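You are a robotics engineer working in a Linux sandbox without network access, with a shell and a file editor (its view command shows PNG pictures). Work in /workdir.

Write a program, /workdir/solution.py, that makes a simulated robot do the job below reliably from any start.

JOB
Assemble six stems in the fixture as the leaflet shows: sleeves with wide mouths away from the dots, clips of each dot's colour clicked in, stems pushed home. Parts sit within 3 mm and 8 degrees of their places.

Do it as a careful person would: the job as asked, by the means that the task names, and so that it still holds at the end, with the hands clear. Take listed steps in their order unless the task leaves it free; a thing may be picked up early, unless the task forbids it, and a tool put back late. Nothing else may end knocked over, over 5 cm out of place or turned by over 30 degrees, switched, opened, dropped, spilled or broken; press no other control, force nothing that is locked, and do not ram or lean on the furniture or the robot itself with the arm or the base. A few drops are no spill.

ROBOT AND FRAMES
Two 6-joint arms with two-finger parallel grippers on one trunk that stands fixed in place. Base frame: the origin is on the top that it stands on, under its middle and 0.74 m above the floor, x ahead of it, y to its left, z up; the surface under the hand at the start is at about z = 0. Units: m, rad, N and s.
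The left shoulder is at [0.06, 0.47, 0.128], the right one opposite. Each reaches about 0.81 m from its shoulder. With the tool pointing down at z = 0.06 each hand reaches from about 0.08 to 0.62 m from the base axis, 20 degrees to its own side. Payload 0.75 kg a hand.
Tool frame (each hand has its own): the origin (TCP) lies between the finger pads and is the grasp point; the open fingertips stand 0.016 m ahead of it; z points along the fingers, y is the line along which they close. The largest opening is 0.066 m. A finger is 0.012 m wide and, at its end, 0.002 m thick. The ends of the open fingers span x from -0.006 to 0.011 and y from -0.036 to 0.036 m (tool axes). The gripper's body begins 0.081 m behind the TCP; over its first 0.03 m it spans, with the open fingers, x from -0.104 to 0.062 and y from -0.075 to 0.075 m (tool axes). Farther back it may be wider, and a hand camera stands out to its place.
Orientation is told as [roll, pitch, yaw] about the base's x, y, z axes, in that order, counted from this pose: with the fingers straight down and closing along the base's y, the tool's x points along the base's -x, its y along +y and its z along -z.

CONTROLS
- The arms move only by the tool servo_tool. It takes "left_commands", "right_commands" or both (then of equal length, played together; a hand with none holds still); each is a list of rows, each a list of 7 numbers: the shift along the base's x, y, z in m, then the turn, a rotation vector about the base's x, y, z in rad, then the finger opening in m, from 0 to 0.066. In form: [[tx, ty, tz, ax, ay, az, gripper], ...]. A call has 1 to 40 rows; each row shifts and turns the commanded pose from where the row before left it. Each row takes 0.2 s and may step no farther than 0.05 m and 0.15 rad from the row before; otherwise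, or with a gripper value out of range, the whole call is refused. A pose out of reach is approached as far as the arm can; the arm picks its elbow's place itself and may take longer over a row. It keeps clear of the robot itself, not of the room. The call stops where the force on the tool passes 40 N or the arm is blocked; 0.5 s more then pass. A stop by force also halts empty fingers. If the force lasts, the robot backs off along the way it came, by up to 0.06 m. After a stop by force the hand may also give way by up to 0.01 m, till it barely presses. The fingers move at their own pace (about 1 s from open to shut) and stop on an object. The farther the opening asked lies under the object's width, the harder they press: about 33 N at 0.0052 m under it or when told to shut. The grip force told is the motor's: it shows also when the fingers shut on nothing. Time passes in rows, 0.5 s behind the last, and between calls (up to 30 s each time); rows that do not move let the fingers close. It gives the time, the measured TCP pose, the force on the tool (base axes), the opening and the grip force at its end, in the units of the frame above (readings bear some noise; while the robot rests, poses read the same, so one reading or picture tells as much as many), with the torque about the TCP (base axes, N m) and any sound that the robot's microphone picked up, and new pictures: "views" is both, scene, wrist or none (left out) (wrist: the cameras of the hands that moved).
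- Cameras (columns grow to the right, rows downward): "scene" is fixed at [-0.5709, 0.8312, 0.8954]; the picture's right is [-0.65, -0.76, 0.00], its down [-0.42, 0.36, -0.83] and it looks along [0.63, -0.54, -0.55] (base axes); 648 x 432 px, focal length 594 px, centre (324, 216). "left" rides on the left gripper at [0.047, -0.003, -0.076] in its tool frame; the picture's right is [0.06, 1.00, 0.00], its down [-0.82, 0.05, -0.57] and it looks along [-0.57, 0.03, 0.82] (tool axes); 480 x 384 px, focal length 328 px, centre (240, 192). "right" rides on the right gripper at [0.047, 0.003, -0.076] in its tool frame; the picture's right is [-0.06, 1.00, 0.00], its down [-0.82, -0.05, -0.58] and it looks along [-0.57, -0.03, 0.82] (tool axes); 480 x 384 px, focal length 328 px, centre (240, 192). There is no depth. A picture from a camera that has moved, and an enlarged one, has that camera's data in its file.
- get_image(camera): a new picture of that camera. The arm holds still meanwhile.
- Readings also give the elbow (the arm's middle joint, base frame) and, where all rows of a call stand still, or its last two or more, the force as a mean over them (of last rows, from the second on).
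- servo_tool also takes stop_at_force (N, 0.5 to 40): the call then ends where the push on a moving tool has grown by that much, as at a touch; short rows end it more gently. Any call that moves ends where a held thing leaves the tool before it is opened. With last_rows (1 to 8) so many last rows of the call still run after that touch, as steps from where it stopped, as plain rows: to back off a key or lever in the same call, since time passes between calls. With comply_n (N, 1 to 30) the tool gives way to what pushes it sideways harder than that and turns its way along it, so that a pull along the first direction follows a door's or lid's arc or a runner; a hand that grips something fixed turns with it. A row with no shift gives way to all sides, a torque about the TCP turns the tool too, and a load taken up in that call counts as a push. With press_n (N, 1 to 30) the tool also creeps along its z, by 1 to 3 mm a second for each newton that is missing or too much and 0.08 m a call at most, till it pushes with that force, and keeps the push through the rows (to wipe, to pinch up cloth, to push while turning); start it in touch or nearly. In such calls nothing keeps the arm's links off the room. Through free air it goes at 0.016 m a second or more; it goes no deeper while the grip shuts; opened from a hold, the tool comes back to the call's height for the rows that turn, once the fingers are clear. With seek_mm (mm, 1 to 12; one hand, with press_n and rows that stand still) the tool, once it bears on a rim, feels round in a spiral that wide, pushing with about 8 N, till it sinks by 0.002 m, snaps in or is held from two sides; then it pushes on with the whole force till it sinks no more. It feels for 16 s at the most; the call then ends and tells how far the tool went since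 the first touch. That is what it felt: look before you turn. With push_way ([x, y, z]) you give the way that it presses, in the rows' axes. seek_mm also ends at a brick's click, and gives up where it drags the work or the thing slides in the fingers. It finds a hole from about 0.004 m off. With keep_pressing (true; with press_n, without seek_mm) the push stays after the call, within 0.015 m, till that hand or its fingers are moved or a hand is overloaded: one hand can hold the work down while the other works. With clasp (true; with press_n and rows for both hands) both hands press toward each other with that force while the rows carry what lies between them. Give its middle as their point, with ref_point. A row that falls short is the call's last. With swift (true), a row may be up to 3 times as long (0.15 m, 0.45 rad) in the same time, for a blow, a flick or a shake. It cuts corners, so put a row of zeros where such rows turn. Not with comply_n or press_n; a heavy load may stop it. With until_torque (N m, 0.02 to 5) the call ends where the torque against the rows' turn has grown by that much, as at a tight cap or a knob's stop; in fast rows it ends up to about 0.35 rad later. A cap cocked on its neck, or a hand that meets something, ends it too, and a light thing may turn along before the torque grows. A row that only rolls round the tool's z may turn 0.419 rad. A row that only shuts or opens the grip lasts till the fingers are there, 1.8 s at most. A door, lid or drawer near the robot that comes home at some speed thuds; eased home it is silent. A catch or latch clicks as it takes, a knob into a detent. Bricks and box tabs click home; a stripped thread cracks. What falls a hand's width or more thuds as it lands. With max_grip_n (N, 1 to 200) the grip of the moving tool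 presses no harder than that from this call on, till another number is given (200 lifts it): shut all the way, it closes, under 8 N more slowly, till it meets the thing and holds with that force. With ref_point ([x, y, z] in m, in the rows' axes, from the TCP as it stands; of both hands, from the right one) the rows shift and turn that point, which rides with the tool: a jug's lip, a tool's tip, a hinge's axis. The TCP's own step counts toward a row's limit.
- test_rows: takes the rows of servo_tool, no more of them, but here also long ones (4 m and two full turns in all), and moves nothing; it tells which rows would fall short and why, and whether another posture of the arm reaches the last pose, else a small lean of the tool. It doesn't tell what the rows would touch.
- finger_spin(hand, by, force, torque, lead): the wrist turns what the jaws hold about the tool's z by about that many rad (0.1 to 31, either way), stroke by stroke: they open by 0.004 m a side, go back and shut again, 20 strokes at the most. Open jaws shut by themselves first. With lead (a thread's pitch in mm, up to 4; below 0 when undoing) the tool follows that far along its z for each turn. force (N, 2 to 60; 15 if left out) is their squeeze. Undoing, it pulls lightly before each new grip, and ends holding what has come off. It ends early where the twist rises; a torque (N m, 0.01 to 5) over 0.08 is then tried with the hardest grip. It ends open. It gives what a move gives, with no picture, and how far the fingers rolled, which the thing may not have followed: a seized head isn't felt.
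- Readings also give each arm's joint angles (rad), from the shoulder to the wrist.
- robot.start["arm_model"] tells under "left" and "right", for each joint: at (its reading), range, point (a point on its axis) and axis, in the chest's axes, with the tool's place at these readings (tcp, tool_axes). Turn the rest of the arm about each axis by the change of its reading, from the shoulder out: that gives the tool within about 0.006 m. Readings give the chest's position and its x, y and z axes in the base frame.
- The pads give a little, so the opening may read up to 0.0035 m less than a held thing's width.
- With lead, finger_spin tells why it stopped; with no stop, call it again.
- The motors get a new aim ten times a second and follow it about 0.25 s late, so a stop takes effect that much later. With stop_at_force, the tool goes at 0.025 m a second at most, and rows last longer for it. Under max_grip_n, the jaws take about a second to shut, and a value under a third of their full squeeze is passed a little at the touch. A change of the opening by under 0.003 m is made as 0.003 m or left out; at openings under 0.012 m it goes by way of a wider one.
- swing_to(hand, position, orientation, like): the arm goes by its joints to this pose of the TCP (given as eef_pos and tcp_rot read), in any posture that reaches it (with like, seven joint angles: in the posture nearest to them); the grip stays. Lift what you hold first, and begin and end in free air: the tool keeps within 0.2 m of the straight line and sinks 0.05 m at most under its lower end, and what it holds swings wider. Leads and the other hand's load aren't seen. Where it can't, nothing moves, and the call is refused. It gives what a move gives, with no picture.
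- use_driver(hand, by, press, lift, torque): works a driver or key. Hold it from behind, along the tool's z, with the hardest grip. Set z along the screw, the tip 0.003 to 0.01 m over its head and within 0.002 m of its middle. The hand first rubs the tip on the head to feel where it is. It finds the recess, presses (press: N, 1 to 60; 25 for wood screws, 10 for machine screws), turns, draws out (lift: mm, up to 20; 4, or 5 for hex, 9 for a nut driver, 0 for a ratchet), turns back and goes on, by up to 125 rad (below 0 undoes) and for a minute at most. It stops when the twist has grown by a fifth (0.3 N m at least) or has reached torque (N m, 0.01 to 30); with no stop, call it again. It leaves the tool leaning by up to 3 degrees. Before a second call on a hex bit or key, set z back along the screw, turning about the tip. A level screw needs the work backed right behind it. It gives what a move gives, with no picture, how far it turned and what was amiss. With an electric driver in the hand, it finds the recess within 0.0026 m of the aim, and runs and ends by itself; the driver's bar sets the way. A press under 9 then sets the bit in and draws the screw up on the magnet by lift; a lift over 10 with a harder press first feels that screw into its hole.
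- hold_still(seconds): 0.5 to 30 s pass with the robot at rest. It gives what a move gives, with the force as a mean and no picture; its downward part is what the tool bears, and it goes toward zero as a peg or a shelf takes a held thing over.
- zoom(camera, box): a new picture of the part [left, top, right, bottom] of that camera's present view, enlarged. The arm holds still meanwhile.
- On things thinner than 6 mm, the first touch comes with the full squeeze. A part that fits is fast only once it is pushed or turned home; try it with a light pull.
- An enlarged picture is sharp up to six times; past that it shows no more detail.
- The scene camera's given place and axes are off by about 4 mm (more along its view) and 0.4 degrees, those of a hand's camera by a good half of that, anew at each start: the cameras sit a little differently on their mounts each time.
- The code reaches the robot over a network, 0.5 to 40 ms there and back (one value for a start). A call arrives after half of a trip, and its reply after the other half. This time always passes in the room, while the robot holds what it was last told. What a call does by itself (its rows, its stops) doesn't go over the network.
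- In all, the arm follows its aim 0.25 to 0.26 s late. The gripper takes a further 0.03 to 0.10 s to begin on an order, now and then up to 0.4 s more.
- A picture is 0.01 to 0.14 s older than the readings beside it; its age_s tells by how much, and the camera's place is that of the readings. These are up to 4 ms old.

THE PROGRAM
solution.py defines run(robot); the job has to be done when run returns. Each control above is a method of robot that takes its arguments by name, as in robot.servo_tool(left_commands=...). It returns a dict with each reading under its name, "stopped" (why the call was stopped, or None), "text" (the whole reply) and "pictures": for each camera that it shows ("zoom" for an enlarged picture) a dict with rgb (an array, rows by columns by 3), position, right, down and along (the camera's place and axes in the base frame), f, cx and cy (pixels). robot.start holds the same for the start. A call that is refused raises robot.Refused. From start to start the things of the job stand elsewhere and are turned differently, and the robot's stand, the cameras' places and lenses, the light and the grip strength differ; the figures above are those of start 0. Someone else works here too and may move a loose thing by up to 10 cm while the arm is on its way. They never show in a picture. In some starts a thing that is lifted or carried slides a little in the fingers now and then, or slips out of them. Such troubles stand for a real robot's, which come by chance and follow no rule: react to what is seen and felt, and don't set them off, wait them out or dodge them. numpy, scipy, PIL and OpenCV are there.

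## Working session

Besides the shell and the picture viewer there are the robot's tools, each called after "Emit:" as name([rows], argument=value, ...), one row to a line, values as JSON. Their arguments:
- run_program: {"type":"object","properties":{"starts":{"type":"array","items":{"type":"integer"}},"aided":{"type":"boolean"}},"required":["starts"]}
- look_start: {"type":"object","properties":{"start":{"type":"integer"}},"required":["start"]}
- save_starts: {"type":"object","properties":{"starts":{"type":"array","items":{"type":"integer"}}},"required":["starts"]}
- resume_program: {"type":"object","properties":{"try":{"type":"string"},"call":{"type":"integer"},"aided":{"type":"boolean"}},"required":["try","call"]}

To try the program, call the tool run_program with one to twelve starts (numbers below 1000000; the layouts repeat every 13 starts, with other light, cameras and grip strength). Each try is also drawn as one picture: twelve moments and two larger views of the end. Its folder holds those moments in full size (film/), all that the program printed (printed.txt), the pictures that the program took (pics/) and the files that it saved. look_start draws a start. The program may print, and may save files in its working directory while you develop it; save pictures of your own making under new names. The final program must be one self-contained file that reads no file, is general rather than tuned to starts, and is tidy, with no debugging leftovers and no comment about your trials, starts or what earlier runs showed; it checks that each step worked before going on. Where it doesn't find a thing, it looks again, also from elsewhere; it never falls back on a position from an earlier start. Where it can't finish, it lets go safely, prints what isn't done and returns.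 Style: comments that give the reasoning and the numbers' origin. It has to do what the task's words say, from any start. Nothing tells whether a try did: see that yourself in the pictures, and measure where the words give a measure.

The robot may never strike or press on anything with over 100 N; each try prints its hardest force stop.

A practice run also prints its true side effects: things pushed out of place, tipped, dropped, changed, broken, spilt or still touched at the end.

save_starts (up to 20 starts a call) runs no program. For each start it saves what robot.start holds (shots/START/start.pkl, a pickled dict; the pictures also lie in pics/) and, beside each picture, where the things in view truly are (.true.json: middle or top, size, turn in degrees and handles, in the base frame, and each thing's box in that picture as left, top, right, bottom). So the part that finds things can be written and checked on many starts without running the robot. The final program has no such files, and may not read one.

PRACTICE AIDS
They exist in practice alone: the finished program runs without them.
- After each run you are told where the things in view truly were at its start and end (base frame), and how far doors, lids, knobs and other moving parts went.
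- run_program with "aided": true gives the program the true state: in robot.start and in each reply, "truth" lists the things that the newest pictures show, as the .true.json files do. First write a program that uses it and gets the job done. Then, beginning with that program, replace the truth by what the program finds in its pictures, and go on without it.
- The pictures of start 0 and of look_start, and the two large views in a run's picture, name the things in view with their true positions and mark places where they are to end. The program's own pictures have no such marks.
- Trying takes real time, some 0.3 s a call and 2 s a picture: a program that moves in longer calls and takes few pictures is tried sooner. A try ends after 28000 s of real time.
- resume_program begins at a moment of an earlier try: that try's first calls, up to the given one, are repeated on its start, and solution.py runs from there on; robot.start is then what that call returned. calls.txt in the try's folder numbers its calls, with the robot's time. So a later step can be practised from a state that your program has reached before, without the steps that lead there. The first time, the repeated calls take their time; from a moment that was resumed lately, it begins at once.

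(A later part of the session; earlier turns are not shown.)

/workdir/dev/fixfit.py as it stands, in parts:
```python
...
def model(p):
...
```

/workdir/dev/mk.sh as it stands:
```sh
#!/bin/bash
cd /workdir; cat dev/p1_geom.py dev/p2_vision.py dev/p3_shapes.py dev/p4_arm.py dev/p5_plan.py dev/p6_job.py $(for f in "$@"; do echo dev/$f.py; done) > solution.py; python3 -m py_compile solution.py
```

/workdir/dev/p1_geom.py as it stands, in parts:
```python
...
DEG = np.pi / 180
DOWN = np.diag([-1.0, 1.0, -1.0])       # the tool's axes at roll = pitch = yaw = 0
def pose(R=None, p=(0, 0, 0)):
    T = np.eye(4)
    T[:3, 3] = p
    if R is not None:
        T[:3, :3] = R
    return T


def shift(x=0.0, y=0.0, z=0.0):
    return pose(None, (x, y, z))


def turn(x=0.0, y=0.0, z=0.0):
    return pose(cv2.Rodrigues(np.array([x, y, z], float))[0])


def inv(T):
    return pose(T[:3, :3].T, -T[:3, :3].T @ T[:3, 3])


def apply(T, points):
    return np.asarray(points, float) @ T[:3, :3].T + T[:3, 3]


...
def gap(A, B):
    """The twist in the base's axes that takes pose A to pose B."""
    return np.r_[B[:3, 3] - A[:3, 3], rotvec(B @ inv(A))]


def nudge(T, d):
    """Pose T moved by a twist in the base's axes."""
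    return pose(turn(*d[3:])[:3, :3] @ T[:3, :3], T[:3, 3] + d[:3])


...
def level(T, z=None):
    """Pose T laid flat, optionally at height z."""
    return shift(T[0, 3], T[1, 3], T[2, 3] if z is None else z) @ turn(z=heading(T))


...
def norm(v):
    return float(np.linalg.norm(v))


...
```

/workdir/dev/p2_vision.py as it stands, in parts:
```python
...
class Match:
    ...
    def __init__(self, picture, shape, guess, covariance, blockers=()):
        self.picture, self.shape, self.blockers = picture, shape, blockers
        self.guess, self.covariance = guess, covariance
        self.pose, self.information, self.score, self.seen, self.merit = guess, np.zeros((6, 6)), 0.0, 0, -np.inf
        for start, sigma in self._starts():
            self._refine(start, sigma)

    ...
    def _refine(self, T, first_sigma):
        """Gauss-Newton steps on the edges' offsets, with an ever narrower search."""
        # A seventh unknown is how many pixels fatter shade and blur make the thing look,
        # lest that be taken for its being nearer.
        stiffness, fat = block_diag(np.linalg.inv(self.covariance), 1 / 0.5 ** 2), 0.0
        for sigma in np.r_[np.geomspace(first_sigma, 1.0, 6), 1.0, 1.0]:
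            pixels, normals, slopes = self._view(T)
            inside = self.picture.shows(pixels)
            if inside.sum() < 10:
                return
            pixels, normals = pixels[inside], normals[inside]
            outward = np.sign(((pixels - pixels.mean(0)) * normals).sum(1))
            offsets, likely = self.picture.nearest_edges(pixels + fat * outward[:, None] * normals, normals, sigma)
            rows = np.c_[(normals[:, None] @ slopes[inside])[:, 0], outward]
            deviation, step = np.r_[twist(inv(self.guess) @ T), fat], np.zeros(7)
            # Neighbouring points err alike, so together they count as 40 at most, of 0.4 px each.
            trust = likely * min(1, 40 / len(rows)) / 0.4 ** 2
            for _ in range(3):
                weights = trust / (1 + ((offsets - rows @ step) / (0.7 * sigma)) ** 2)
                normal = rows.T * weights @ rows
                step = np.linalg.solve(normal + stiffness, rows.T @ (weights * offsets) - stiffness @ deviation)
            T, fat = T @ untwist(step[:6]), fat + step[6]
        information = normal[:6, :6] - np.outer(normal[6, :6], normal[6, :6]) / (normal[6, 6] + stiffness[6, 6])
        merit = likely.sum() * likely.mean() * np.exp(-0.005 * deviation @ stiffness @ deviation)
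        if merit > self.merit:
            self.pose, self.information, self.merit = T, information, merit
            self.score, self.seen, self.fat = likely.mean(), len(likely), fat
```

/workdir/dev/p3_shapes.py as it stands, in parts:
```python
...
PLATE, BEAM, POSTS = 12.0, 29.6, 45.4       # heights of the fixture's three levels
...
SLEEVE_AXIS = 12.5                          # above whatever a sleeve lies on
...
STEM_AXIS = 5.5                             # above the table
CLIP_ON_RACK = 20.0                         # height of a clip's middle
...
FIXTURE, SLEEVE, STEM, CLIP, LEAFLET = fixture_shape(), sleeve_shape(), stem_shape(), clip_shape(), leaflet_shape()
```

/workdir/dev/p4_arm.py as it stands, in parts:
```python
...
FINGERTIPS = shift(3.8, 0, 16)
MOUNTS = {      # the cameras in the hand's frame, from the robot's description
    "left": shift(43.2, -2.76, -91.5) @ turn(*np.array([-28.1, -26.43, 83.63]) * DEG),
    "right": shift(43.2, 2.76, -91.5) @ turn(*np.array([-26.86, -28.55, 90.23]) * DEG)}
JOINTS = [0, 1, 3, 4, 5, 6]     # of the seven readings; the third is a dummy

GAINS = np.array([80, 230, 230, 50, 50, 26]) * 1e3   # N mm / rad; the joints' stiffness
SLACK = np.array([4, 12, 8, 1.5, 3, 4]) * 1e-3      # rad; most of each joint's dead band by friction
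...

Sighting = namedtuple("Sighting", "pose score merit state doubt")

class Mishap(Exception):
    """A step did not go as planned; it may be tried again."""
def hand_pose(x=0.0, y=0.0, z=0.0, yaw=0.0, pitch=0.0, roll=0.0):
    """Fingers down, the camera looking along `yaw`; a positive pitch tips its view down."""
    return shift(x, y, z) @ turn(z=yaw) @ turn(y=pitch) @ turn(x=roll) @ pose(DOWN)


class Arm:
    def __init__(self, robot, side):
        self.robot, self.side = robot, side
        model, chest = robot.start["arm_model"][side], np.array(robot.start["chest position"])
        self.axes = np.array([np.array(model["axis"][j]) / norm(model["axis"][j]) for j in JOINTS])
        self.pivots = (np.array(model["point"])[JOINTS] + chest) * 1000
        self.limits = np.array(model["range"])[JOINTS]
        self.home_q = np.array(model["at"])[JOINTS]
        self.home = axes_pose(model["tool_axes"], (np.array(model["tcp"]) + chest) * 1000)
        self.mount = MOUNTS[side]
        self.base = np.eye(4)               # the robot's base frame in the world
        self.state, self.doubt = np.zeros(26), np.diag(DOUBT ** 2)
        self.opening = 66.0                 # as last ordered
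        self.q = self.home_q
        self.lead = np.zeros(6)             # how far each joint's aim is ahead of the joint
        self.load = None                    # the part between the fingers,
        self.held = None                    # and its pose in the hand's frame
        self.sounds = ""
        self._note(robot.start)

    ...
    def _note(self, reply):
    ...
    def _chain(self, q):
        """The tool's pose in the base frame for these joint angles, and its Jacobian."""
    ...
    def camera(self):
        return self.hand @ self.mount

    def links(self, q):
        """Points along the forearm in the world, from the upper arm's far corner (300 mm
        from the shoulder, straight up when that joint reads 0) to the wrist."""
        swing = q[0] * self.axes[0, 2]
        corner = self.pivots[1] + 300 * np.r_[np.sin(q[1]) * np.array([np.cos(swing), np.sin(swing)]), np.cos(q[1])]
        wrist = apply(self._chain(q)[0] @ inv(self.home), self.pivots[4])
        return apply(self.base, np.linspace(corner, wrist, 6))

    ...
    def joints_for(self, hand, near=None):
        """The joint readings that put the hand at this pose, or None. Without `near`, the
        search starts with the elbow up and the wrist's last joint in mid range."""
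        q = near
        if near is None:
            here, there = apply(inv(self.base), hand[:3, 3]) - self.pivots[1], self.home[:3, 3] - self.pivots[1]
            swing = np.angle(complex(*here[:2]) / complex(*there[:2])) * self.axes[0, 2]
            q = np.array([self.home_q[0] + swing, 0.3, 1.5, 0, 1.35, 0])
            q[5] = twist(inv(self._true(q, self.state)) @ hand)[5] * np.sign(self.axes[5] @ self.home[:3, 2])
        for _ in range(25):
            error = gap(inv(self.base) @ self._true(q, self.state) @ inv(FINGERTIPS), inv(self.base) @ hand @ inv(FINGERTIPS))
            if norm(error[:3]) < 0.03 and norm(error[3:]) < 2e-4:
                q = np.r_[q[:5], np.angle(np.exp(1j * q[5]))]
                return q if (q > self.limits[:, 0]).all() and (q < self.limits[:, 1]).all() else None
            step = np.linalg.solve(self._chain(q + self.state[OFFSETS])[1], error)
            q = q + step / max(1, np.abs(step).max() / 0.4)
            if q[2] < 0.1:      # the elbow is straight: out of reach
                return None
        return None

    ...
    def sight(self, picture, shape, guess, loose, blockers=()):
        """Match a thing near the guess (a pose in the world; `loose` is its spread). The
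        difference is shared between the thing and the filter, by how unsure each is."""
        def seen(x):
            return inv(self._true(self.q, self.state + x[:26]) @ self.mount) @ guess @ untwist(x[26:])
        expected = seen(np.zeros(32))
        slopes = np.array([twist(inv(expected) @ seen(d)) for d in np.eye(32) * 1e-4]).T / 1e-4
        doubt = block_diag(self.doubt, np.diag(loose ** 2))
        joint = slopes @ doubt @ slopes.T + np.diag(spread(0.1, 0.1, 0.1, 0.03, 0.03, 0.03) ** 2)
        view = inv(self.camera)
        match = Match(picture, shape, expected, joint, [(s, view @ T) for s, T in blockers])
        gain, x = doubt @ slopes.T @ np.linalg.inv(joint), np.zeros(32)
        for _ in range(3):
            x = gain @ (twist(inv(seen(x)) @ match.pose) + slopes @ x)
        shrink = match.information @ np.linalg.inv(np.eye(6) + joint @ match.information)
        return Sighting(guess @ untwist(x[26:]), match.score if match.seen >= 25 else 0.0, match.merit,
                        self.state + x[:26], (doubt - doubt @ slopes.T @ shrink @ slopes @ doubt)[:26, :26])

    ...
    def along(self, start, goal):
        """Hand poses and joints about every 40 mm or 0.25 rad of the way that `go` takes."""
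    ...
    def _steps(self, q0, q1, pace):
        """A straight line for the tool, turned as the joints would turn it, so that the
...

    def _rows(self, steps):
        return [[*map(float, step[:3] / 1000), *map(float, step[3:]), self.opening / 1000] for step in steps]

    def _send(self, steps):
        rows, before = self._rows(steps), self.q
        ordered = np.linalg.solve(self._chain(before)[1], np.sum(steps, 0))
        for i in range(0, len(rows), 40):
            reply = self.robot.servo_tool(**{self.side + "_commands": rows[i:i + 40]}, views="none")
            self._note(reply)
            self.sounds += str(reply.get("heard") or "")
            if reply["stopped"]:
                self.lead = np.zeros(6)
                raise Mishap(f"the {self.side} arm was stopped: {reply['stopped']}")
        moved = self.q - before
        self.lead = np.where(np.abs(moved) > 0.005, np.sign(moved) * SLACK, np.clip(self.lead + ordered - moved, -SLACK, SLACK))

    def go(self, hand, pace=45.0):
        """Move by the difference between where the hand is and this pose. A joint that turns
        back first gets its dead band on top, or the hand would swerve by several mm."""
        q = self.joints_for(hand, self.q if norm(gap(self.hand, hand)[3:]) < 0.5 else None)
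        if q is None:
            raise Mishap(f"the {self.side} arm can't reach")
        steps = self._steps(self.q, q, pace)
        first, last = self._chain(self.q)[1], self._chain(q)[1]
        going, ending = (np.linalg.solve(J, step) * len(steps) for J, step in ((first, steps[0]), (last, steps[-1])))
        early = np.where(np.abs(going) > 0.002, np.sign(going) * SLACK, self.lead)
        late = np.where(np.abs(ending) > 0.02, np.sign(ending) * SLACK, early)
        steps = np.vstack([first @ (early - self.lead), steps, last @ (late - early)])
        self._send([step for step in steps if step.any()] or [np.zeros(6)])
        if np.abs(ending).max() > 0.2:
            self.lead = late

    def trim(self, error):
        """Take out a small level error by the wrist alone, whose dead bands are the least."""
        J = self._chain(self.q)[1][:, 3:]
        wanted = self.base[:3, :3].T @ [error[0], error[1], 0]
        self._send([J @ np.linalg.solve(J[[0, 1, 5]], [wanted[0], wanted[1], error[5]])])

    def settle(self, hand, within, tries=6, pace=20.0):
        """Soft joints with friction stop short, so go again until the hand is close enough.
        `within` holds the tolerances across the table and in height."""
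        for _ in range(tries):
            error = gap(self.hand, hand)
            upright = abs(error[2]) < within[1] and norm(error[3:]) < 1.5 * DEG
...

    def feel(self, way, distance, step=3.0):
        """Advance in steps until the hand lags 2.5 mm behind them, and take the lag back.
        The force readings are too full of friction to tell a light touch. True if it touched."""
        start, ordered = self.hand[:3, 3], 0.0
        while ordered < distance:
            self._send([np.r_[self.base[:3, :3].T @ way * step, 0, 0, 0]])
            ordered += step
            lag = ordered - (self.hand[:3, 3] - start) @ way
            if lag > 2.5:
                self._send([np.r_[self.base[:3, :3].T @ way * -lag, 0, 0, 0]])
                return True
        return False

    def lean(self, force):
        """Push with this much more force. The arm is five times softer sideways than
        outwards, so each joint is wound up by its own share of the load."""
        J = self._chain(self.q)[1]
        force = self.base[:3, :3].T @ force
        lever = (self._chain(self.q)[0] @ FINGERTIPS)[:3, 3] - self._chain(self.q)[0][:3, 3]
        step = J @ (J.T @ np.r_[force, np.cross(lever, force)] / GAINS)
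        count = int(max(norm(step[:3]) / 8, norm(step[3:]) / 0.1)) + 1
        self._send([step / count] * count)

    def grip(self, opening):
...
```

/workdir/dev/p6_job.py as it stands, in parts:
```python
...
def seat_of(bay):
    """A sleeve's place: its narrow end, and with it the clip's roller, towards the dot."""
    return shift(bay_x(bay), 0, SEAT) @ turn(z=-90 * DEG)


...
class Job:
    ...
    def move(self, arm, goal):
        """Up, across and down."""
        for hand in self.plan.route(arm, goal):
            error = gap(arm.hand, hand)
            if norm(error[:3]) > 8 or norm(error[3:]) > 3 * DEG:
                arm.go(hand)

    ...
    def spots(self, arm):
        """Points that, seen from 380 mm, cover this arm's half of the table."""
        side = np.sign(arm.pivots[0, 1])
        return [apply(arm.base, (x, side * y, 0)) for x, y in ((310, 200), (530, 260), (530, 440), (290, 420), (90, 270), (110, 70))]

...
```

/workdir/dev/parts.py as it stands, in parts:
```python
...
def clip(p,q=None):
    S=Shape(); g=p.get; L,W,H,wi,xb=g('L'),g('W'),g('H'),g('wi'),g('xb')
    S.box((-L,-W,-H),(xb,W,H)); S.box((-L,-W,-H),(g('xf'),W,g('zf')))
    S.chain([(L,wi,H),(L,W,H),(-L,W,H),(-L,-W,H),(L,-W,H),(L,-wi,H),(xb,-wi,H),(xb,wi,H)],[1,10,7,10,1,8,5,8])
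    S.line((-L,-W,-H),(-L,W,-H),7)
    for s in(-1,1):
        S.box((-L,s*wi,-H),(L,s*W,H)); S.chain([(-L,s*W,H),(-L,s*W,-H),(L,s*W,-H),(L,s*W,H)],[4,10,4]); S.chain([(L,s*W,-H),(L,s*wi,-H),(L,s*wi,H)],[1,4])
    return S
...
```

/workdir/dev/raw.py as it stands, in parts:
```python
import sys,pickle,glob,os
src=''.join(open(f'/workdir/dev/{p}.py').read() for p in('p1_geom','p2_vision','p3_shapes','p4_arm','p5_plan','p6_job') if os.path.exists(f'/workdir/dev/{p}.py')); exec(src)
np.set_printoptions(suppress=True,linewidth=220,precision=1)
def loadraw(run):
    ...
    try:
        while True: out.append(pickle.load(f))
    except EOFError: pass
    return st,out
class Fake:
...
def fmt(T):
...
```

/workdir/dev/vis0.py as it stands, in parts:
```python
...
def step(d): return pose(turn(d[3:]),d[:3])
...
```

```bash
cd /workdir && cp -r dev dev_022 && python3 - <<'E'
p='dev/p4_arm.py'; s=open(p).read()
def rep(a,b,cnt=1):
    global s
    assert s.count(a)>=1,a
    s=s.replace(a,b)
rep("""JOINTS = [0, 1, 3, 4, 5, 6]     # of the seven readings; the third is a dummy
""","""JOINTS = [0, 1, 3, 4, 5, 6]     # of the seven readings; the third is a dummy
SWING = (-1.13, 1.35)           # rad; beyond these test_rows says that the arm would meet the body
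""")
rep("""        self.limits = np.array(model["range"])[JOINTS]
""","""        self.limits = np.vstack([SWING, np.array(model["range"])[JOINTS[1:]]])
""")
rep("""        self.mount = MOUNTS[side]
""","""        self.wrist = apply(inv(self.home @ FINGERTIPS), self.pivots[4])     # in the hand's frame
        self.mount = MOUNTS[side]
""")
rep("""        self.held = None                    # and its pose in the hand's frame
""","""        self.held = None                    # its pose in the hand's frame,
        self.gripped = 0.0                  # and what the fingers read when they took it
""")
rep('Sighting = namedtuple("Sighting", "pose score merit state doubt")','Sighting = namedtuple("Sighting", "pose score whole merit state doubt")')
rep("""match.score if match.seen >= 25 else 0.0, match.merit,""","""match.score if match.seen >= 25 else 0.0, match.whole, match.merit,""")
rep("""        wrist = apply(self._chain(q)[0] @ inv(self.home), self.pivots[4])
        return apply(self.base, np.linspace(corner, wrist, 6))""","""        return apply(self.base, np.linspace(corner, apply(self._chain(q)[0] @ FINGERTIPS, self.wrist), 6))""")
rep("""            here, there = apply(inv(self.base), hand[:3, 3]) - self.pivots[1], self.home[:3, 3] - self.pivots[1]
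            swing = np.angle(complex(*here[:2]) / complex(*there[:2])) * self.axes[0, 2]
            q = np.array([self.home_q[0] + swing, 0.3, 1.5, 0, 1.35, 0])
""","""            here = apply(inv(self.base) @ hand, self.wrist) - self.pivots[1]
            q = np.array([np.arctan2(here[1], here[0]) * self.axes[0, 2], 0.3, 1.5, 0, 1.35, 0])
            if not SWING[0] - 0.15 < q[0] < SWING[1] + 0.15:
                return None
""")
i=s.index("    def _rows(self, steps):"); j=s.index("    def feel(self")
s=s[:i]+'''    def _send(self, steps):
        """Play these steps. What the joints don't follow of them is kept in mind as lead."""
        rows = [[*map(float, step[:3] / 1000), *map(float, step[3:]), self.opening / 1000] for step in steps]
        self.lead = self.lead + np.linalg.solve(self._chain(self.q)[1], np.sum(steps, 0))
        for i in range(0, len(rows), 40):
            before = self.q
            reply = self.robot.servo_tool(**{self.side + "_commands": rows[i:i + 40]}, views="none")
            self._note(reply)
            self.sounds += str(reply.get("heard") or "")
            self.lead -= self.q - before
            if reply["stopped"]:
                self.lead = np.zeros(6)
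                raise Mishap(f"the {self.side} arm was stopped")

    def go(self, hand, pace=45.0):
        """Move by the difference between where the hand is and this pose. A joint that turns
        back first gets its dead band on top, or the hand would swerve by several mm."""
        before = self.q
        q = self.joints_for(hand, before if norm(gap(self.hand, hand)[3:]) < 0.5 else None)
        if q is None:
            raise Mishap(f"the {self.side} arm can't reach")
        steps = self._steps(before, q, pace)
        first, last = self._chain(before)[1], self._chain(q)[1]
        going, ending = (np.linalg.solve(J, step) * len(steps) for J, step in ((first, steps[0]), (last, steps[-1])))
        early = np.where(np.abs(going) > 0.002, np.sign(going) * SLACK, np.clip(self.lead, -SLACK, SLACK))
        late = np.where(np.abs(ending) > 0.02, np.sign(ending) * SLACK, early)
        self._send([*split(first @ (early - self.lead), 25), *steps, *split(last @ (late - early), 25)])
        self.lead = np.where(np.abs(self.q - before) > 0.005, late, np.clip(self.lead, -SLACK, SLACK))
        if norm(gap(self.hand, hand)[:3]) > 30:
            raise Mishap(f"the {self.side} arm did not get there")

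    def sink(self, hand, pace=4.0):
        """A short, nearly vertical move. The wrist takes out the level error by tilting the hand
        a fraction of a degree, so that the big joints with their wide dead bands need not turn back."""
        now, upright = apply(self.hand, self.wrist), apply(hand, self.wrist)
        tilt = np.cross(upright - hand[:3, 3], (now - upright) * (1, 1, 0)) / norm(self.wrist) ** 2
        self.go(nudge(hand, np.r_[0, 0, 0, tilt * min(1, 1.2 * DEG / (norm(tilt) + 1e-9))]), pace)

    def settle(self, hand, within, tries=4):
        """Soft joints with friction stop a millimetre or so off, so go again until the hand is
        close enough. `within` holds the tolerances across the table and in height."""
        for _ in range(tries):
            error = gap(self.hand, hand)
            if norm(error[:2]) < within[0] and abs(error[2]) < within[1]:
                return
            # A height that is good enough is left alone.
            self.sink(shift(z=-error[2] * (abs(error[2]) < within[1])) @ hand, 8)

'''+s[j:]
rep('''        step = J @ (J.T @ np.r_[force, np.cross(lever, force)] / GAINS)
        count = int(max(norm(step[:3]) / 8, norm(step[3:]) / 0.1)) + 1
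        self._send([step / count] * count)
''','''        self._send(split(J @ (J.T @ np.r_[force, np.cross(lever, force)] / GAINS), 8))
''')
rep('''        """Push with this much more force. The arm''','''        """Push with this much more force, until the next `go`. The arm''')
rep('''        """Push with this much more force, until the next `go`. The arm is five times softer sideways than
        outwards, so each joint is wound up by its own share of the load."""''','''        """Push with this much more force, until the next `go`. The arm is five times softer
        sideways than outwards, so each joint is wound up by its own share of the load."""''')
rep('''class Arm:
''','''def split(step, pace):
    """A twist as rows of at most `pace` mm; none if it is next to nothing."""
    count = int(np.ceil(max(norm(step[:3]) / pace, norm(step[3:]) / 0.1) - 1e-3))
    return [step / max(count, 1)] * count


class Arm:
''')
open(p,'w').write(s)

p='dev/p2_vision.py'; s=open(p).read()
rep("""    view that are there, and `seen` their number.\"\"\"""","""    view that are there, `seen` their number and `whole` their share of all that face the camera.\"\"\"""")
rep("""        self.pose, self.information, self.score, self.seen, self.merit = guess, np.zeros((6, 6)), 0.0, 0, -np.inf
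""","""        self.pose, self.information = guess, np.zeros((6, 6))
        self.score, self.seen, self.whole, self.merit = 0.0, 0, 0.0, -np.inf
""")
rep("self.score, self.seen, self.fat = likely.mean(), len(likely), fat","self.score, self.seen, self.whole = likely.mean(), len(likely), inside.mean()")
open(p,'w').write(s)
E
cat > dev/p5_plan.py <<'E'


# ----------------------------------------------------------------------------- planning

CRUISE = 90.0       # fingertips in transit: 30 mm over the filled fixture, for load and sag
OWN_SIDE = 590.0    # the table's half width; a wall or other furniture stands beyond
FAR_SIDE = 320.0    # the other arm waits beyond this

# The outside of the hand is a cross: the fingers' rail, a bracket ahead and the camera behind.
BODY = np.array([(x, y, z) for x in (-30, 25) for y in (-75, -38, 0, 38, 75) for z in (-90, -115)]
                + [(x, y, z) for x, z in ((-108, -105), (-108, -150), (-70, -105), (58, -97)) for y in (-24, 24)]
                + [(x, y, z) for x in (-30, 30) for y in (-35, 35) for z in (-180, -235)], float)

# What tells the parts apart, and how each is taken. The size is that of its patch of colour,
# `height` that of its axis where it waits, `gripped` what the fingers read on it. They take it
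# at one of the `spots` along it, their lowest corner `depth` under its axis, at one of the
# `pitches`. Just to move it, any of the `spare_spots` and `rolls` will do.
Kind = namedtuple("Kind", "name shape colour length width height opening gripped depth spots ends pitches spare_spots rolls")
Grasp = namedtuple("Grasp", "cost hand spot opening")       # the hand's pose is in the part's frame

# A sleeve is taken between its lugs. It has flats every 45 degrees, which the pads line up with.
SLEEVES = Kind("sleeve", SLEEVE, "grey", 96, 20, SLEEVE_AXIS, 42, 28.1, 6.0,
               (1.6,), (0, 180), (0, -8, 8, -16, 16, -23, 23, -30, 30), (1.6, -32, 38), (0, 10, 36, 45))
# A clip is taken by its upper half, clear of the pocket's rails.
CLIPS = {colour: Kind(colour + " clip", CLIP, colour, 16, 10, CLIP_ON_RACK, 24, 10.3, 0.5,
                      (0,), (0, 180), SLEEVES.pitches, (0,), (0, 10, 20)) for colour in ("red", "green", "blue")}
# A stem is taken behind its middle, leaning back, so that the camera sees the tip ahead.
STEMS = Kind("stem", STEM, "orange", 210, 7, STEM_AXIS, 26, 8.0, 4.0,
             (-50, -30, -12), (0,), (-12, -18, -6, -24, 0, 8, 16), (-12, -55, 35, 85), (0, 10, 20))


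class Part:
    def __init__(self, kind, place, score=1.0, flat=True):
        self.kind, self.pose, self.score = kind, place, score
        self.flat = flat                    # lying level at its kind's height

    @property
    def block(self):
        half = np.array([self.kind.length / 2 + 3, 0.7 * self.kind.width, 0.65 * self.kind.width])
        return self.pose, -half, half


def fingers(opening):
    """Points on the outside of the fingers, in the hand's frame."""
    outline = ((-5, 1.8, 0), (5, 1.8, 0), (-9, 4, -12), (7, 7, -12), (10, 13, -25), (14, 21, -44), (-23, 5, -50))
    return np.array([(x, s * (opening / 2 + y), z) for x, y, z in outline for s in (-1, 1)])


def clearance(points, blocks):
    """How far each point is from the nearest of these blocks: (pose, low corner, high corner)."""
    gaps = [np.full(len(points), np.inf)]
    for place, low, high in blocks:
        p = apply(inv(place), points)
        gaps.append(np.maximum(low - p, p - high).max(1))
    return np.min(gaps, 0)


def raised(hand, z):
    """The hand drawn back along its fingers up to this height."""
    return hand @ shift(z=max(z - hand[2, 3], 0) / hand[2, 2])


def grasp_pose(spot, end, pitch, depth, roll=0):
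    """The hand in the part's frame. The fingertips are 10 mm wide, so a corner dips with
    pitch; they are set so that the slanting pads stay centred on the spot."""
    slant = np.sin(pitch * DEG)
    return (shift(spot) @ turn(x=roll * DEG) @ turn(z=end * DEG)
            @ hand_pose(-(2 + 1.5 * depth) * slant, 0, 5 * abs(slant) - depth, 0, pitch * DEG))


def makeshifts(kind):
    """Grasps that will do to move a part: anywhere along it, rolled, or shallow."""
    grasps = []
    for spot, end, pitch, roll, loss in product(kind.spare_spots, (0, 180), (0, -15, 15, -30, 28, -45),
                                                {s * roll for roll in kind.rolls for s in (-1, 1)}, (0, 0.1, 0.2, 0.3, 0.4)):
        cost = abs(spot) / 25 + abs(pitch) / 12 + abs(roll) / 6 + 20 * loss
        # Rolled, the lower finger is in the way of going deep, the more so the wider they open.
        grasps.append(Grasp(cost, grasp_pose(spot, end, pitch, kind.depth - loss * kind.width, roll), spot,
                            kind.gripped + 8 if roll else kind.opening))
    return grasps


class Planner:
    """Chooses grasps, viewpoints and routes that the arms can reach without touching anything."""

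    def __init__(self, arms):
        self.arms = arms
        # Upright cylinders in the base frame (centre, radius, top): the mast, which leans back,
        # and the arms' feet and turrets.
        self.columns = [((x, 0), radius, top) for x, radius, top in ((-10, 50, 65), (-10, 34, 135), (-25, 30, 250), (-70, 50, 2000))]
        self.columns += [(arm.pivots[0, :2], radius, top) for arm in arms for radius, top in ((100, 25), (88, 55), (75, 80), (55, 170))]
        self.room = []                      # blocks: the leaflet and the wall
        self.bench = []                     # the fixture and the clips' rack, where the fingers work
        self.loose = []                     # parts seen lying about

    def distances(self, arm, points, bench=True):
        """How far each of these points in the world is from the nearest fixed thing."""
        p, outwards = apply(inv(arm.base), points), points[:, 1] * np.sign(arm.pivots[0, 1])
        gaps = [OWN_SIDE - outwards, FAR_SIDE + outwards, clearance(points, self.room + (self.bench if bench else []))]
        gaps += [np.maximum(np.hypot(*(p[:, :2] - centre).T) - radius, p[:, 2] - top) for centre, radius, top in self.columns]
        return np.min(gaps, 0)

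    def neighbours(self, part):
        return self.bench + [other.block for other in self.loose if other is not part]

    def strain(self, arm, hand, q, load=(), working=False):
        """A cost for one pose: 0 if easy, growing near obstacles and the ends of the joints'
        ranges, infinite if unsafe. `load` holds points of a carried part in the hand's frame."""
        if q is None or q[2] < 0.5 or abs(q[5]) > 2.93:
            return np.inf
        body, tips = apply(hand, BODY), apply(hand, np.vstack([fingers(44), *load]))
        room = min(self.distances(arm, body).min(), body[:, 2].min() - 12,
                   clearance(body, [part.block for part in self.loose]).min(),
                   self.distances(arm, tips, not working).min(),
                   self.distances(arm, arm.links(q)).min() - 26)                # half a link's width
        if room < 6:
            return np.inf
        return (max(0, 25 - room) / 5 + 60 * max(0, q[0] - SWING[1] + 0.07) + 8 * max(0, 1.0 - q[2])
                + 5 * max(0, abs(q[5]) - 2.6))

    def cost(self, arm, hands, working=True):
        """The worst strain among these poses."""
        worst = 0.0
        for hand in hands:
            worst = max(worst, self.strain(arm, hand, arm.joints_for(hand), working=working))
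            if worst == np.inf:
                break
        return worst

    def easiest(self, arm, hands):
        """The first of these poses that is easy, else the least hard."""
        return min(hands, key=lambda hand: max(self.cost(arm, [hand]), 3))

    def above(self, arm, hand):
        """Where the approach to this pose begins. That is at cruising height, but lower
        where the arm would be at full stretch or would lean back against the wall."""
        heights = [z for z in (CRUISE, 72, 55) if z > hand[2, 3] + 28] or [max(hand[2, 3], CRUISE)]
        costs = [self.cost(arm, [raised(hand, z)], False) + (CRUISE - z) / 12 for z in heights]
        return raised(hand, heights[np.argmin(costs)])

    def approach(self, arm, hand):
        """The cost of coming down to this pose."""
        if self.cost(arm, [hand]) == np.inf:
            return np.inf
        over = self.above(arm, hand)
        return self.cost(arm, [hand, over]) + (CRUISE - over[2, 3]) / 12

    def holds(self, arm, kind, places):
        """The square grasps with which this arm can hold a part at all these places."""
        grasps = []
        for spot, end, pitch in product(kind.spots, kind.ends, kind.pitches):
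            hand = grasp_pose(spot, end, pitch, kind.depth)
            cost = (abs(pitch - kind.pitches[0]) + abs(spot - kind.spots[0])) / 8
            grasps.append(Grasp(cost + self.cost(arm, [place @ hand for place in places]), hand, spot, kind.opening))
        return grasps

    def grasp(self, arm, part, grasps):
        """The best of these grasps for a part as it lies; its cost is infinite if none will do."""
        best = Grasp(np.inf, None, None, None)
        for grasp in sorted(grasps, key=lambda grasp: grasp.cost):
            if grasp.cost >= best.cost:
                break
            hand = part.pose @ grasp.hand
            tips = apply(hand, fingers(grasp.opening))
            if not part.flat or (tips[:, 2].min() > 0.3 and clearance(tips, self.neighbours(part)).min() > 2):
                best = min(best, grasp._replace(cost=grasp.cost + self.approach(arm, hand)), key=lambda grasp: grasp.cost)
        return best

    def handy_spot(self, arm, part, hand, holds):
        """The nearest free place to which this arm can move the part, held like this, and from
        where one of the `holds` (by arm) can take it with ease. None if there is none."""
        kind = part.kind
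        outline = list(product(np.linspace(-0.55, 0.55, 12) * kind.length, (-kind.width, 0, kind.width), [0]))
        moves = product(range(-400, 401, 35), range(-400, 401, 35), range(-150, 181, 30))
        for x, y, yaw in sorted(moves, key=lambda move: np.hypot(move[0], move[1]) + abs(move[2])):
            spot = shift(x, y) @ shift(*part.pose[:3, 3]) @ turn(z=yaw * DEG) @ shift(*-part.pose[:3, 3]) @ part.pose
            points = apply(spot, outline) * (1, 1, 0) + (0, 0, 8)
            if (self.distances(arm, points).min() > 15 and clearance(points, self.neighbours(part)).min() > 15
                    and apply(inv(arm.base), points)[:, 0].min() > 0 and self.approach(arm, spot @ hand) < 7):
                moved = Part(kind, level(spot, min(kind.height, SLEEVE_AXIS)))
                if any(self.grasp(other, moved, grasps).cost < min(g.cost for g in grasps) + 5 for other, grasps in holds.items()):
                    return spot
        return None

    def viewpoint(self, arm, point, distance, yaws=range(0, 360, 30)):
        """A hand pose from which the camera looks at this point, as steeply as may be, or None."""
        best = (np.inf, None)
        for pitch in (15, 0, -15):
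            for yaw in yaws:
                hand = hand_pose(0, 0, 0, yaw * DEG, pitch * DEG)
                hand = shift(*(point - apply(hand @ arm.mount, (0, 0, distance)))) @ hand
                q = arm.joints_for(hand)
                cost = self.strain(arm, hand, q)
                if cost < np.inf:
                    best = min(best, (cost + (15 - pitch) / 10 + norm(q - arm.q) / 2, hand), key=lambda item: item[0])
        return best[1]

    def route(self, arm, goal):
        """Hand poses that lead to a goal in free air: up if need be, then straight across if
        that is free, else by way of one pose in the open in front of the arm's base."""
        load = []
        if arm.load:
            kind = arm.load.kind
            ends = product(np.linspace(-0.53, 0.53, 7) * kind.length, (-0.7 * kind.width, 0.7 * kind.width), [-0.6 * kind.width])
            load = [apply(arm.held, list(ends))]
        start = arm.hand
        if start[2, 3] < 50 or self.strain(arm, start, arm.q, load) == np.inf:
            start = self.above(arm, start)

        def free(a, b):
            return all(q is not None and (self.strain(arm, hand, q, load) < np.inf or norm(gap(hand, goal)[:3]) < 1)
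                       for hand, q in arm.along(a, b))

        if free(start, goal):
            return [start, goal]
        inward = -np.sign(arm.pivots[0, 1])
        vias = [arm.base @ shift(*arm.pivots[0, :2]) @ turn(z=inward * swing * DEG) @ hand_pose(radius, 0, z, yaw * DEG)
                for swing, radius, z, yaw in product((15, 35, 55, 70), (260, 340, 420), (CRUISE, 180), range(-150, 151, 50))]
        vias.sort(key=lambda via: sum(norm(d[:3]) + 60 * norm(d[3:]) for d in (gap(start, via), gap(via, goal))))
        for via in vias:
            if self.strain(arm, via, arm.joints_for(via), load) < np.inf and free(start, via) and free(via, goal):
                return [start, via, goal]
        raise Mishap(f"the {arm.side} arm finds no free way")
E
cat > dev/t_plan.py <<'E'
from raw import *
import json,time
FL=pickle.load(open('tmp/fl.pkl','rb'))
def setup(i):
    st=pickle.load(open(f'shots/{i}/start.pkl','rb')); F,Lf=FL[i]; J=Job(Fake(st)); T={}
    for c in['scene','left','right']:
        for t in json.load(open(f'shots/{i}/pics/000_{c}.true.json'))['things']: T[(t['name'],tuple(t['centre']))]=t
    for a in J.arms: a.base=inv(F)
    P=J.plan; P.bench=[(np.eye(4), (-150, -100, 0), (150, 68, PLATE)), (np.eye(4), (-141, -58, 0), (141, 58, 62))]; P.room=[(Lf@turn(y=30*DEG),(0,-210,0),(60,210,304)),(shift(365),(0,-2000,0),(500,2000,2000))]
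    parts=[]; W=lambda t,h:level(inv(F)@shift(*np.array(t['centre'])*1000)@turn(z=t['yaw']*DEG),h); rack=None
    for t in T.values():
        n=t['name'].split()[-1]; kind=dict(sleeve=SLEEVES,stem=STEMS).get(n)
        if kind: parts.append(Part(kind,W(t,kind.height)))
        elif t['name'].startswith('cli'): rack=W(t,20)
    cl=sorted([t for t in T.values() if t['name'].endswith('clip')],key=lambda t:-t['centre'][1])
    if rack is None: rack=W(cl[0],20)@shift(95 if 'red' in cl[0]['name'] else 19)
    parts+=[Part(CLIPS[c],rack@shift(x)) for c,x in zip('red red blue blue green green'.split(),range(-95,96,38))]
    P.bench.append((level(rack,0),(-115,-25,0),(115,25,16))); P.loose=parts
    return J,parts
def places_for(kind,bay):
    S=seat_of(bay); return [S,shift(z=28)@S] if kind is SLEEVES else [S@shift(-38,0,21),S@shift(-198,0,1)] if kind is STEMS else [S@shift(3,0,12.5),S@shift(3,0,33)]
def ang(g): return str((Rotation.from_matrix(g[:3,:3]@DOWN).as_euler('xyz')/DEG).round().astype(int))
if __name__=='__main__':
  for i in map(int,sys.argv[1:]):
    J,parts=setup(i); P=J.plan; print('==',i,len(parts)); H={}
    for part in parts:
        kind=part.kind; o=f'{kind.name:10} {fmt(part.pose):36}'; t0=time.time(); bad=False
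        for bay in(0,5):
            places=places_for(kind,bay); key=(kind.length,bay)
            if key not in H: H[key]={a:P.holds(a,kind,places) for a in J.arms}
            g,a=min(((P.grasp(a,part,H[key][a]),a) for a in J.arms),key=lambda x:x[0].cost); o+=f' | {a.side[0]} {g.cost:.1f}'; bad|=g.cost>9
            if g.hand is not None:
                o+=f' {g.spot} '+ang(g.hand)
                a.q=a.joints_for(P.above(a,part.pose@g.hand)); a.load=part; a.held=inv(g.hand)
                try: r=P.route(a,shift(0,np.sign(a.pivots[0,1])*30,22)@places[-1]@inv(a.held)); o+=' via' if len(r)>2 else ''
                except Mishap: o+=' NOWAY'; bad=True
                a.load=None
            else:
                g,a=min(((P.grasp(a,part,makeshifts(kind)),a) for a in J.arms),key=lambda x:x[0].cost); o+=f' SHUNT {a.side[0]} {g.cost:.1f}'
                if g.hand is not None:
                    o+=f' {g.spot} {ang(g.hand)} z{g.hand[2,3]:.1f}'; sp=P.handy_spot(a,part,g.hand,H[key]); o+=' -> '+('NONE' if sp is None else fmt(sp))
        if bad: print(o,f'{time.time()-t0:.1f}s',flush=True)
E
(timeout 560 python3 dev/t_plan.py 0 1 2 3 4 5 6 > tmp/tp1.txt 2>&1 & timeout 560 python3 dev/t_plan.py 7 8 9 10 11 12 > tmp/tp2.txt 2>&1; wait); cat tmp/tp1.txt tmp/tp2.txt | sed 's/|0.0,0.0,/|/g'
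```

```text
== 0 18
sleeve     (-266.5,-266.2,12.5|150.9)   | r 9.6 1.6 [  0  23 180] | r inf SHUNT r 2.5 1.6 [  0  28 180] z-3.7 -> (-176.5,-281.2,12.5|90.9) 3.1s
== 1 18
sleeve     (-286.9,-229.8,12.5|-79.5)   | r inf SHUNT r 8.7 38 [ 10   0 180] z-5.9 -> (-231.9,-244.8,12.5|-79.5) | r inf SHUNT r 8.7 38 [ 10   0 180] z-5.9 -> (-266.9,-279.8,12.5|-49.5) 5.5s
sleeve     (93.3,-138.3,12.5|-9.5)      | r 0.0 1.6 [  0   0 180] | r 12.5 1.6 [  0 -23 180] via 0.3s
sleeve     (-112.4,-499.2,12.5|-119.5)  | r 0.0 1.6 [  0   0 180] | r inf SHUNT r 0.1 1.6 [  0   0 180] z-6.0 -> (-57.4,-444.2,12.5|-149.5) 3.1s
== 2 18
sleeve     (-238.8,-158.2,12.5|55.1)    | r inf SHUNT r 8.7 38 [10 15  3] z-4.6 -> (-183.8,-173.2,12.5|55.1) | r inf SHUNT r 8.7 38 [10 15  3] z-4.6 -> (-218.8,-208.2,12.5|55.1) 3.9s
stem       (-139.2,381.1,5.5|-91.9)     | r inf SHUNT l 3.7 35 [ 0 28  0] z-1.7 -> (-119.2,296.1,5.5|-91.9) | r inf SHUNT l 3.7 35 [ 0 28  0] z-1.7 -> (-119.2,296.1,5.5|-91.9) 5.0s
== 3 18
stem       (-256.4,291.1,5.5|-112.1)    | r inf SHUNT l 6.3 35 [-10   0   0] z-3.2 -> (-236.4,241.1,5.5|-112.1) | r inf SHUNT l 6.3 35 [-10   0   0] z-3.2 -> (-236.4,241.1,5.5|-112.1) 5.1s
sleeve     (274.1,-300.2,12.5|-16.1)    | r inf SHUNT r 5.0 1.6 [-10  15 177] z-4.6 -> (259.1,-350.2,12.5|-16.1) | r inf SHUNT r 5.0 1.6 [-10  15 177] z-4.6 -> (224.1,-350.2,12.5|-76.1) 6.1s
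red clip   (-249.1,-201.6,20.0|-70.1)   | r 4.6 0 [0 8 0] | r inf SHUNT r 3.7 0 [-10   0   0] z0.5 -> (-264.1,-146.6,20.0|-70.1) 1.3s
red clip   (-236.2,-237.3,20.0|-70.1)   | r 3.4 0 [  0   0 180] | r inf SHUNT r 3.1 0 [0 0 0] z-0.5 -> (-181.2,-217.3,20.0|-70.1) 0.9s
== 4 18
sleeve     (-314.4,-271.2,12.5|98.3)    | r inf SHUNT r 12.1 1.6 [-36   0 180] z0.0 -> (-224.4,-146.2,12.5|38.3) | r inf SHUNT r 12.1 1.6 [-36   0 180] z0.0 -> (-224.4,-286.2,12.5|68.3) 3.7s
blue clip  (-135.5,-252.3,20.0|-92.7)   | r 0.5 0 [  0   0 180] | r 9.1 0 [0 8 0] 0.3s
green clip (-140.9,-366.2,20.0|-92.7)   | r 8.2 0 [  0  23 180] | r inf SHUNT r 2.3 0 [  0  28 180] z1.8 -> (-85.9,-381.2,20.0|-92.7) 1.4s
== 5 18
blue clip  (-138.0,-242.3,20.0|-99.8)   | r 1.0 0 [  0   0 180] | r 10.5 0 [0 8 0] 0.3s
blue clip  (-144.5,-279.8,20.0|-99.8)   | r 3.0 0 [  0   8 180] | r inf SHUNT r 1.2 0 [  0  15 180] z0.8 -> (-89.5,-294.8,20.0|-99.8) 1.0s
green clip (-151.0,-317.2,20.0|-99.8)   | r 5.7 0 [  0  16 180] | r inf SHUNT r 1.2 0 [  0  15 180] z0.8 -> (-96.0,-332.2,20.0|-99.8) 0.8s
green clip (-157.4,-354.7,20.0|-99.8)   | r 9.2 0 [  0  23 180] | r inf SHUNT r 2.3 0 [  0  28 180] z1.8 -> (-102.4,-369.7,20.0|-99.8) 1.0s
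== 6 18
sleeve     (-222.8,-257.5,12.5|-104.1)  | r inf SHUNT r 2.9 -32 [ 10   0 180] z-5.9 -> (-202.8,-202.5,12.5|-134.1) | r inf SHUNT r 2.9 -32 [ 10   0 180] z-5.9 -> (-202.8,-307.5,12.5|-44.1) 4.3s
sleeve     (-235.3,-10.5,12.5|-95.1)    | r inf SHUNT r 18.7 38 [-39  22 -17] z1.9 -> (-215.3,-95.5,12.5|-65.1) | r inf SHUNT r 18.7 38 [-39  22 -17] z1.9 -> (-215.3,-95.5,12.5|-65.1) 4.8s
sleeve     (280.0,-348.5,12.5|51.9)     | r 3.8 1.6 [  0   8 180] | r inf SHUNT r 1.3 -32 [  0   0 180] z-6.0 -> (230.0,-398.5,12.5|51.9) 3.0s
== 7 18
sleeve     (-312.4,-242.0,12.5|74.1)    | r inf SHUNT r 13.9 38 [36  0  0] z0.0 -> (-222.4,-257.0,12.5|44.1) | r inf SHUNT r 13.9 38 [36  0  0] z0.0 -> (-222.4,-257.0,12.5|44.1) 2.6s
green clip (-116.9,-399.6,20.0|-95.9)   | r 4.8 0 [  0  -8 180] via | r 9.5 0 [0 8 0] 0.4s
== 8 18
sleeve     (-202.1,-32.8,12.5|-92.0)    | r inf SHUNT r 4.5 1.6 [ 12 -29 174] z-3.4 -> (-217.1,-117.8,12.5|-62.0) | r inf SHUNT r 4.5 1.6 [ 12 -29 174] z-3.4 -> (-252.1,-82.8,12.5|-62.0) 4.8s
sleeve     (-93.1,-116.7,12.5|1.0)      | r inf SHUNT r 7.7 1.6 [10  0  0] z0.0 -> (-213.1,-201.7,12.5|1.0) | r inf SHUNT r 7.7 1.6 [10  0  0] z0.0 -> (-213.1,-201.7,12.5|1.0) 1.9s
sleeve     (-340.0,-192.8,12.5|-111.0)  | r inf SHUNT r 16.9 -32 [ 36   0 180] z0.0 -> (-215.0,-207.8,12.5|-111.0) | r inf SHUNT r 16.9 -32 [ 36   0 180] z0.0 -> (-250.0,-172.8,12.5|-51.0) 4.4s
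== 9 18
sleeve     (83.3,-191.0,12.5|3.2)       | r 0.0 1.6 [  0   0 180] | r 9.5 1.6 [  0 -23 180] 0.2s
sleeve     (-280.8,-155.9,12.5|-171.8)  | r inf SHUNT r 2.4 1.6 [  0  28 180] z-3.7 -> (-260.8,-205.9,12.5|-171.8) | r inf SHUNT r 2.4 1.6 [  0  28 180] z-3.7 -> (-190.8,-170.9,12.5|-141.8) 3.0s
sleeve     (144.0,-465.8,12.5|-59.8)    | r 0.0 1.6 [  0   0 180] | r inf SHUNT r 0.1 1.6 [  0   0 180] z-6.0 -> (94.0,-410.8,12.5|-59.8) 2.3s
== 10 18
red clip   (-207.0,-201.5,20.0|-80.0)   | r 0.0 0 [  0   0 180] | r 9.0 0 [ 0 30  0] 0.5s
== 11 18
stem       (-184.3,343.0,5.5|-1.2)      | l 11.9 -12 [ 0 16  0] | r inf SHUNT l 2.6 35 [ 0 15  0] z-2.7 -> (-164.3,293.0,5.5|58.8) 3.8s
sleeve     (-212.7,-129.0,12.5|-170.2)  | r 4.6 1.6 [  0  16 180] | r inf SHUNT r 1.3 1.6 [  0  15 180] z-4.7 -> (-122.7,-144.0,12.5|9.8) 3.2s
== 12 18
sleeve     (-201.4,76.1,12.5|21.7)      | l 1.0 1.6 [0 8 0] | r inf SHUNT l 1.3 1.6 [0 0 0] z-6.0 -> (-111.4,131.1,12.5|21.7) 1.5s
sleeve     (-154.1,-456.1,12.5|-69.3)   | r 1.7 1.6 [  0   0 180] via | r inf SHUNT r 1.7 1.6 [ 10   0 180] z-5.9 -> (-99.1,-401.1,12.5|-69.3) 2.4s
sleeve     (79.3,-182.3,12.5|38.7)      | r 0.9 1.6 [0 0 0] | r inf SHUNT r 0.1 1.6 [0 0 0] z-6.0 -> (29.3,-232.3,12.5|38.7) 1.9s
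sleeve     (151.4,-365.6,12.5|1.7)      | r 0.9 1.6 [0 0 0] | r 12.2 1.6 [ 0 23  0] via 0.2s
red clip   (-233.4,-190.2,20.0|-73.3)   | r 1.7 0 [  0  -8 180] | r 11.6 0 [ 0 30  0] 0.3s
blue clip  (-222.5,-226.6,20.0|-73.3)   | r 0.0 0 [  0   0 180] | r inf SHUNT r 0.0 0 [  0   0 180] z-0.5 -> (-167.5,-206.6,20.0|-73.3) 0.8s
blue clip  (-211.5,-263.0,20.0|-73.3)   | r 1.8 0 [  0   8 180] | r inf SHUNT r 3.7 0 [-10   0   0] z0.5 -> (-156.5,-243.0,20.0|-73.3) 1.2s
```

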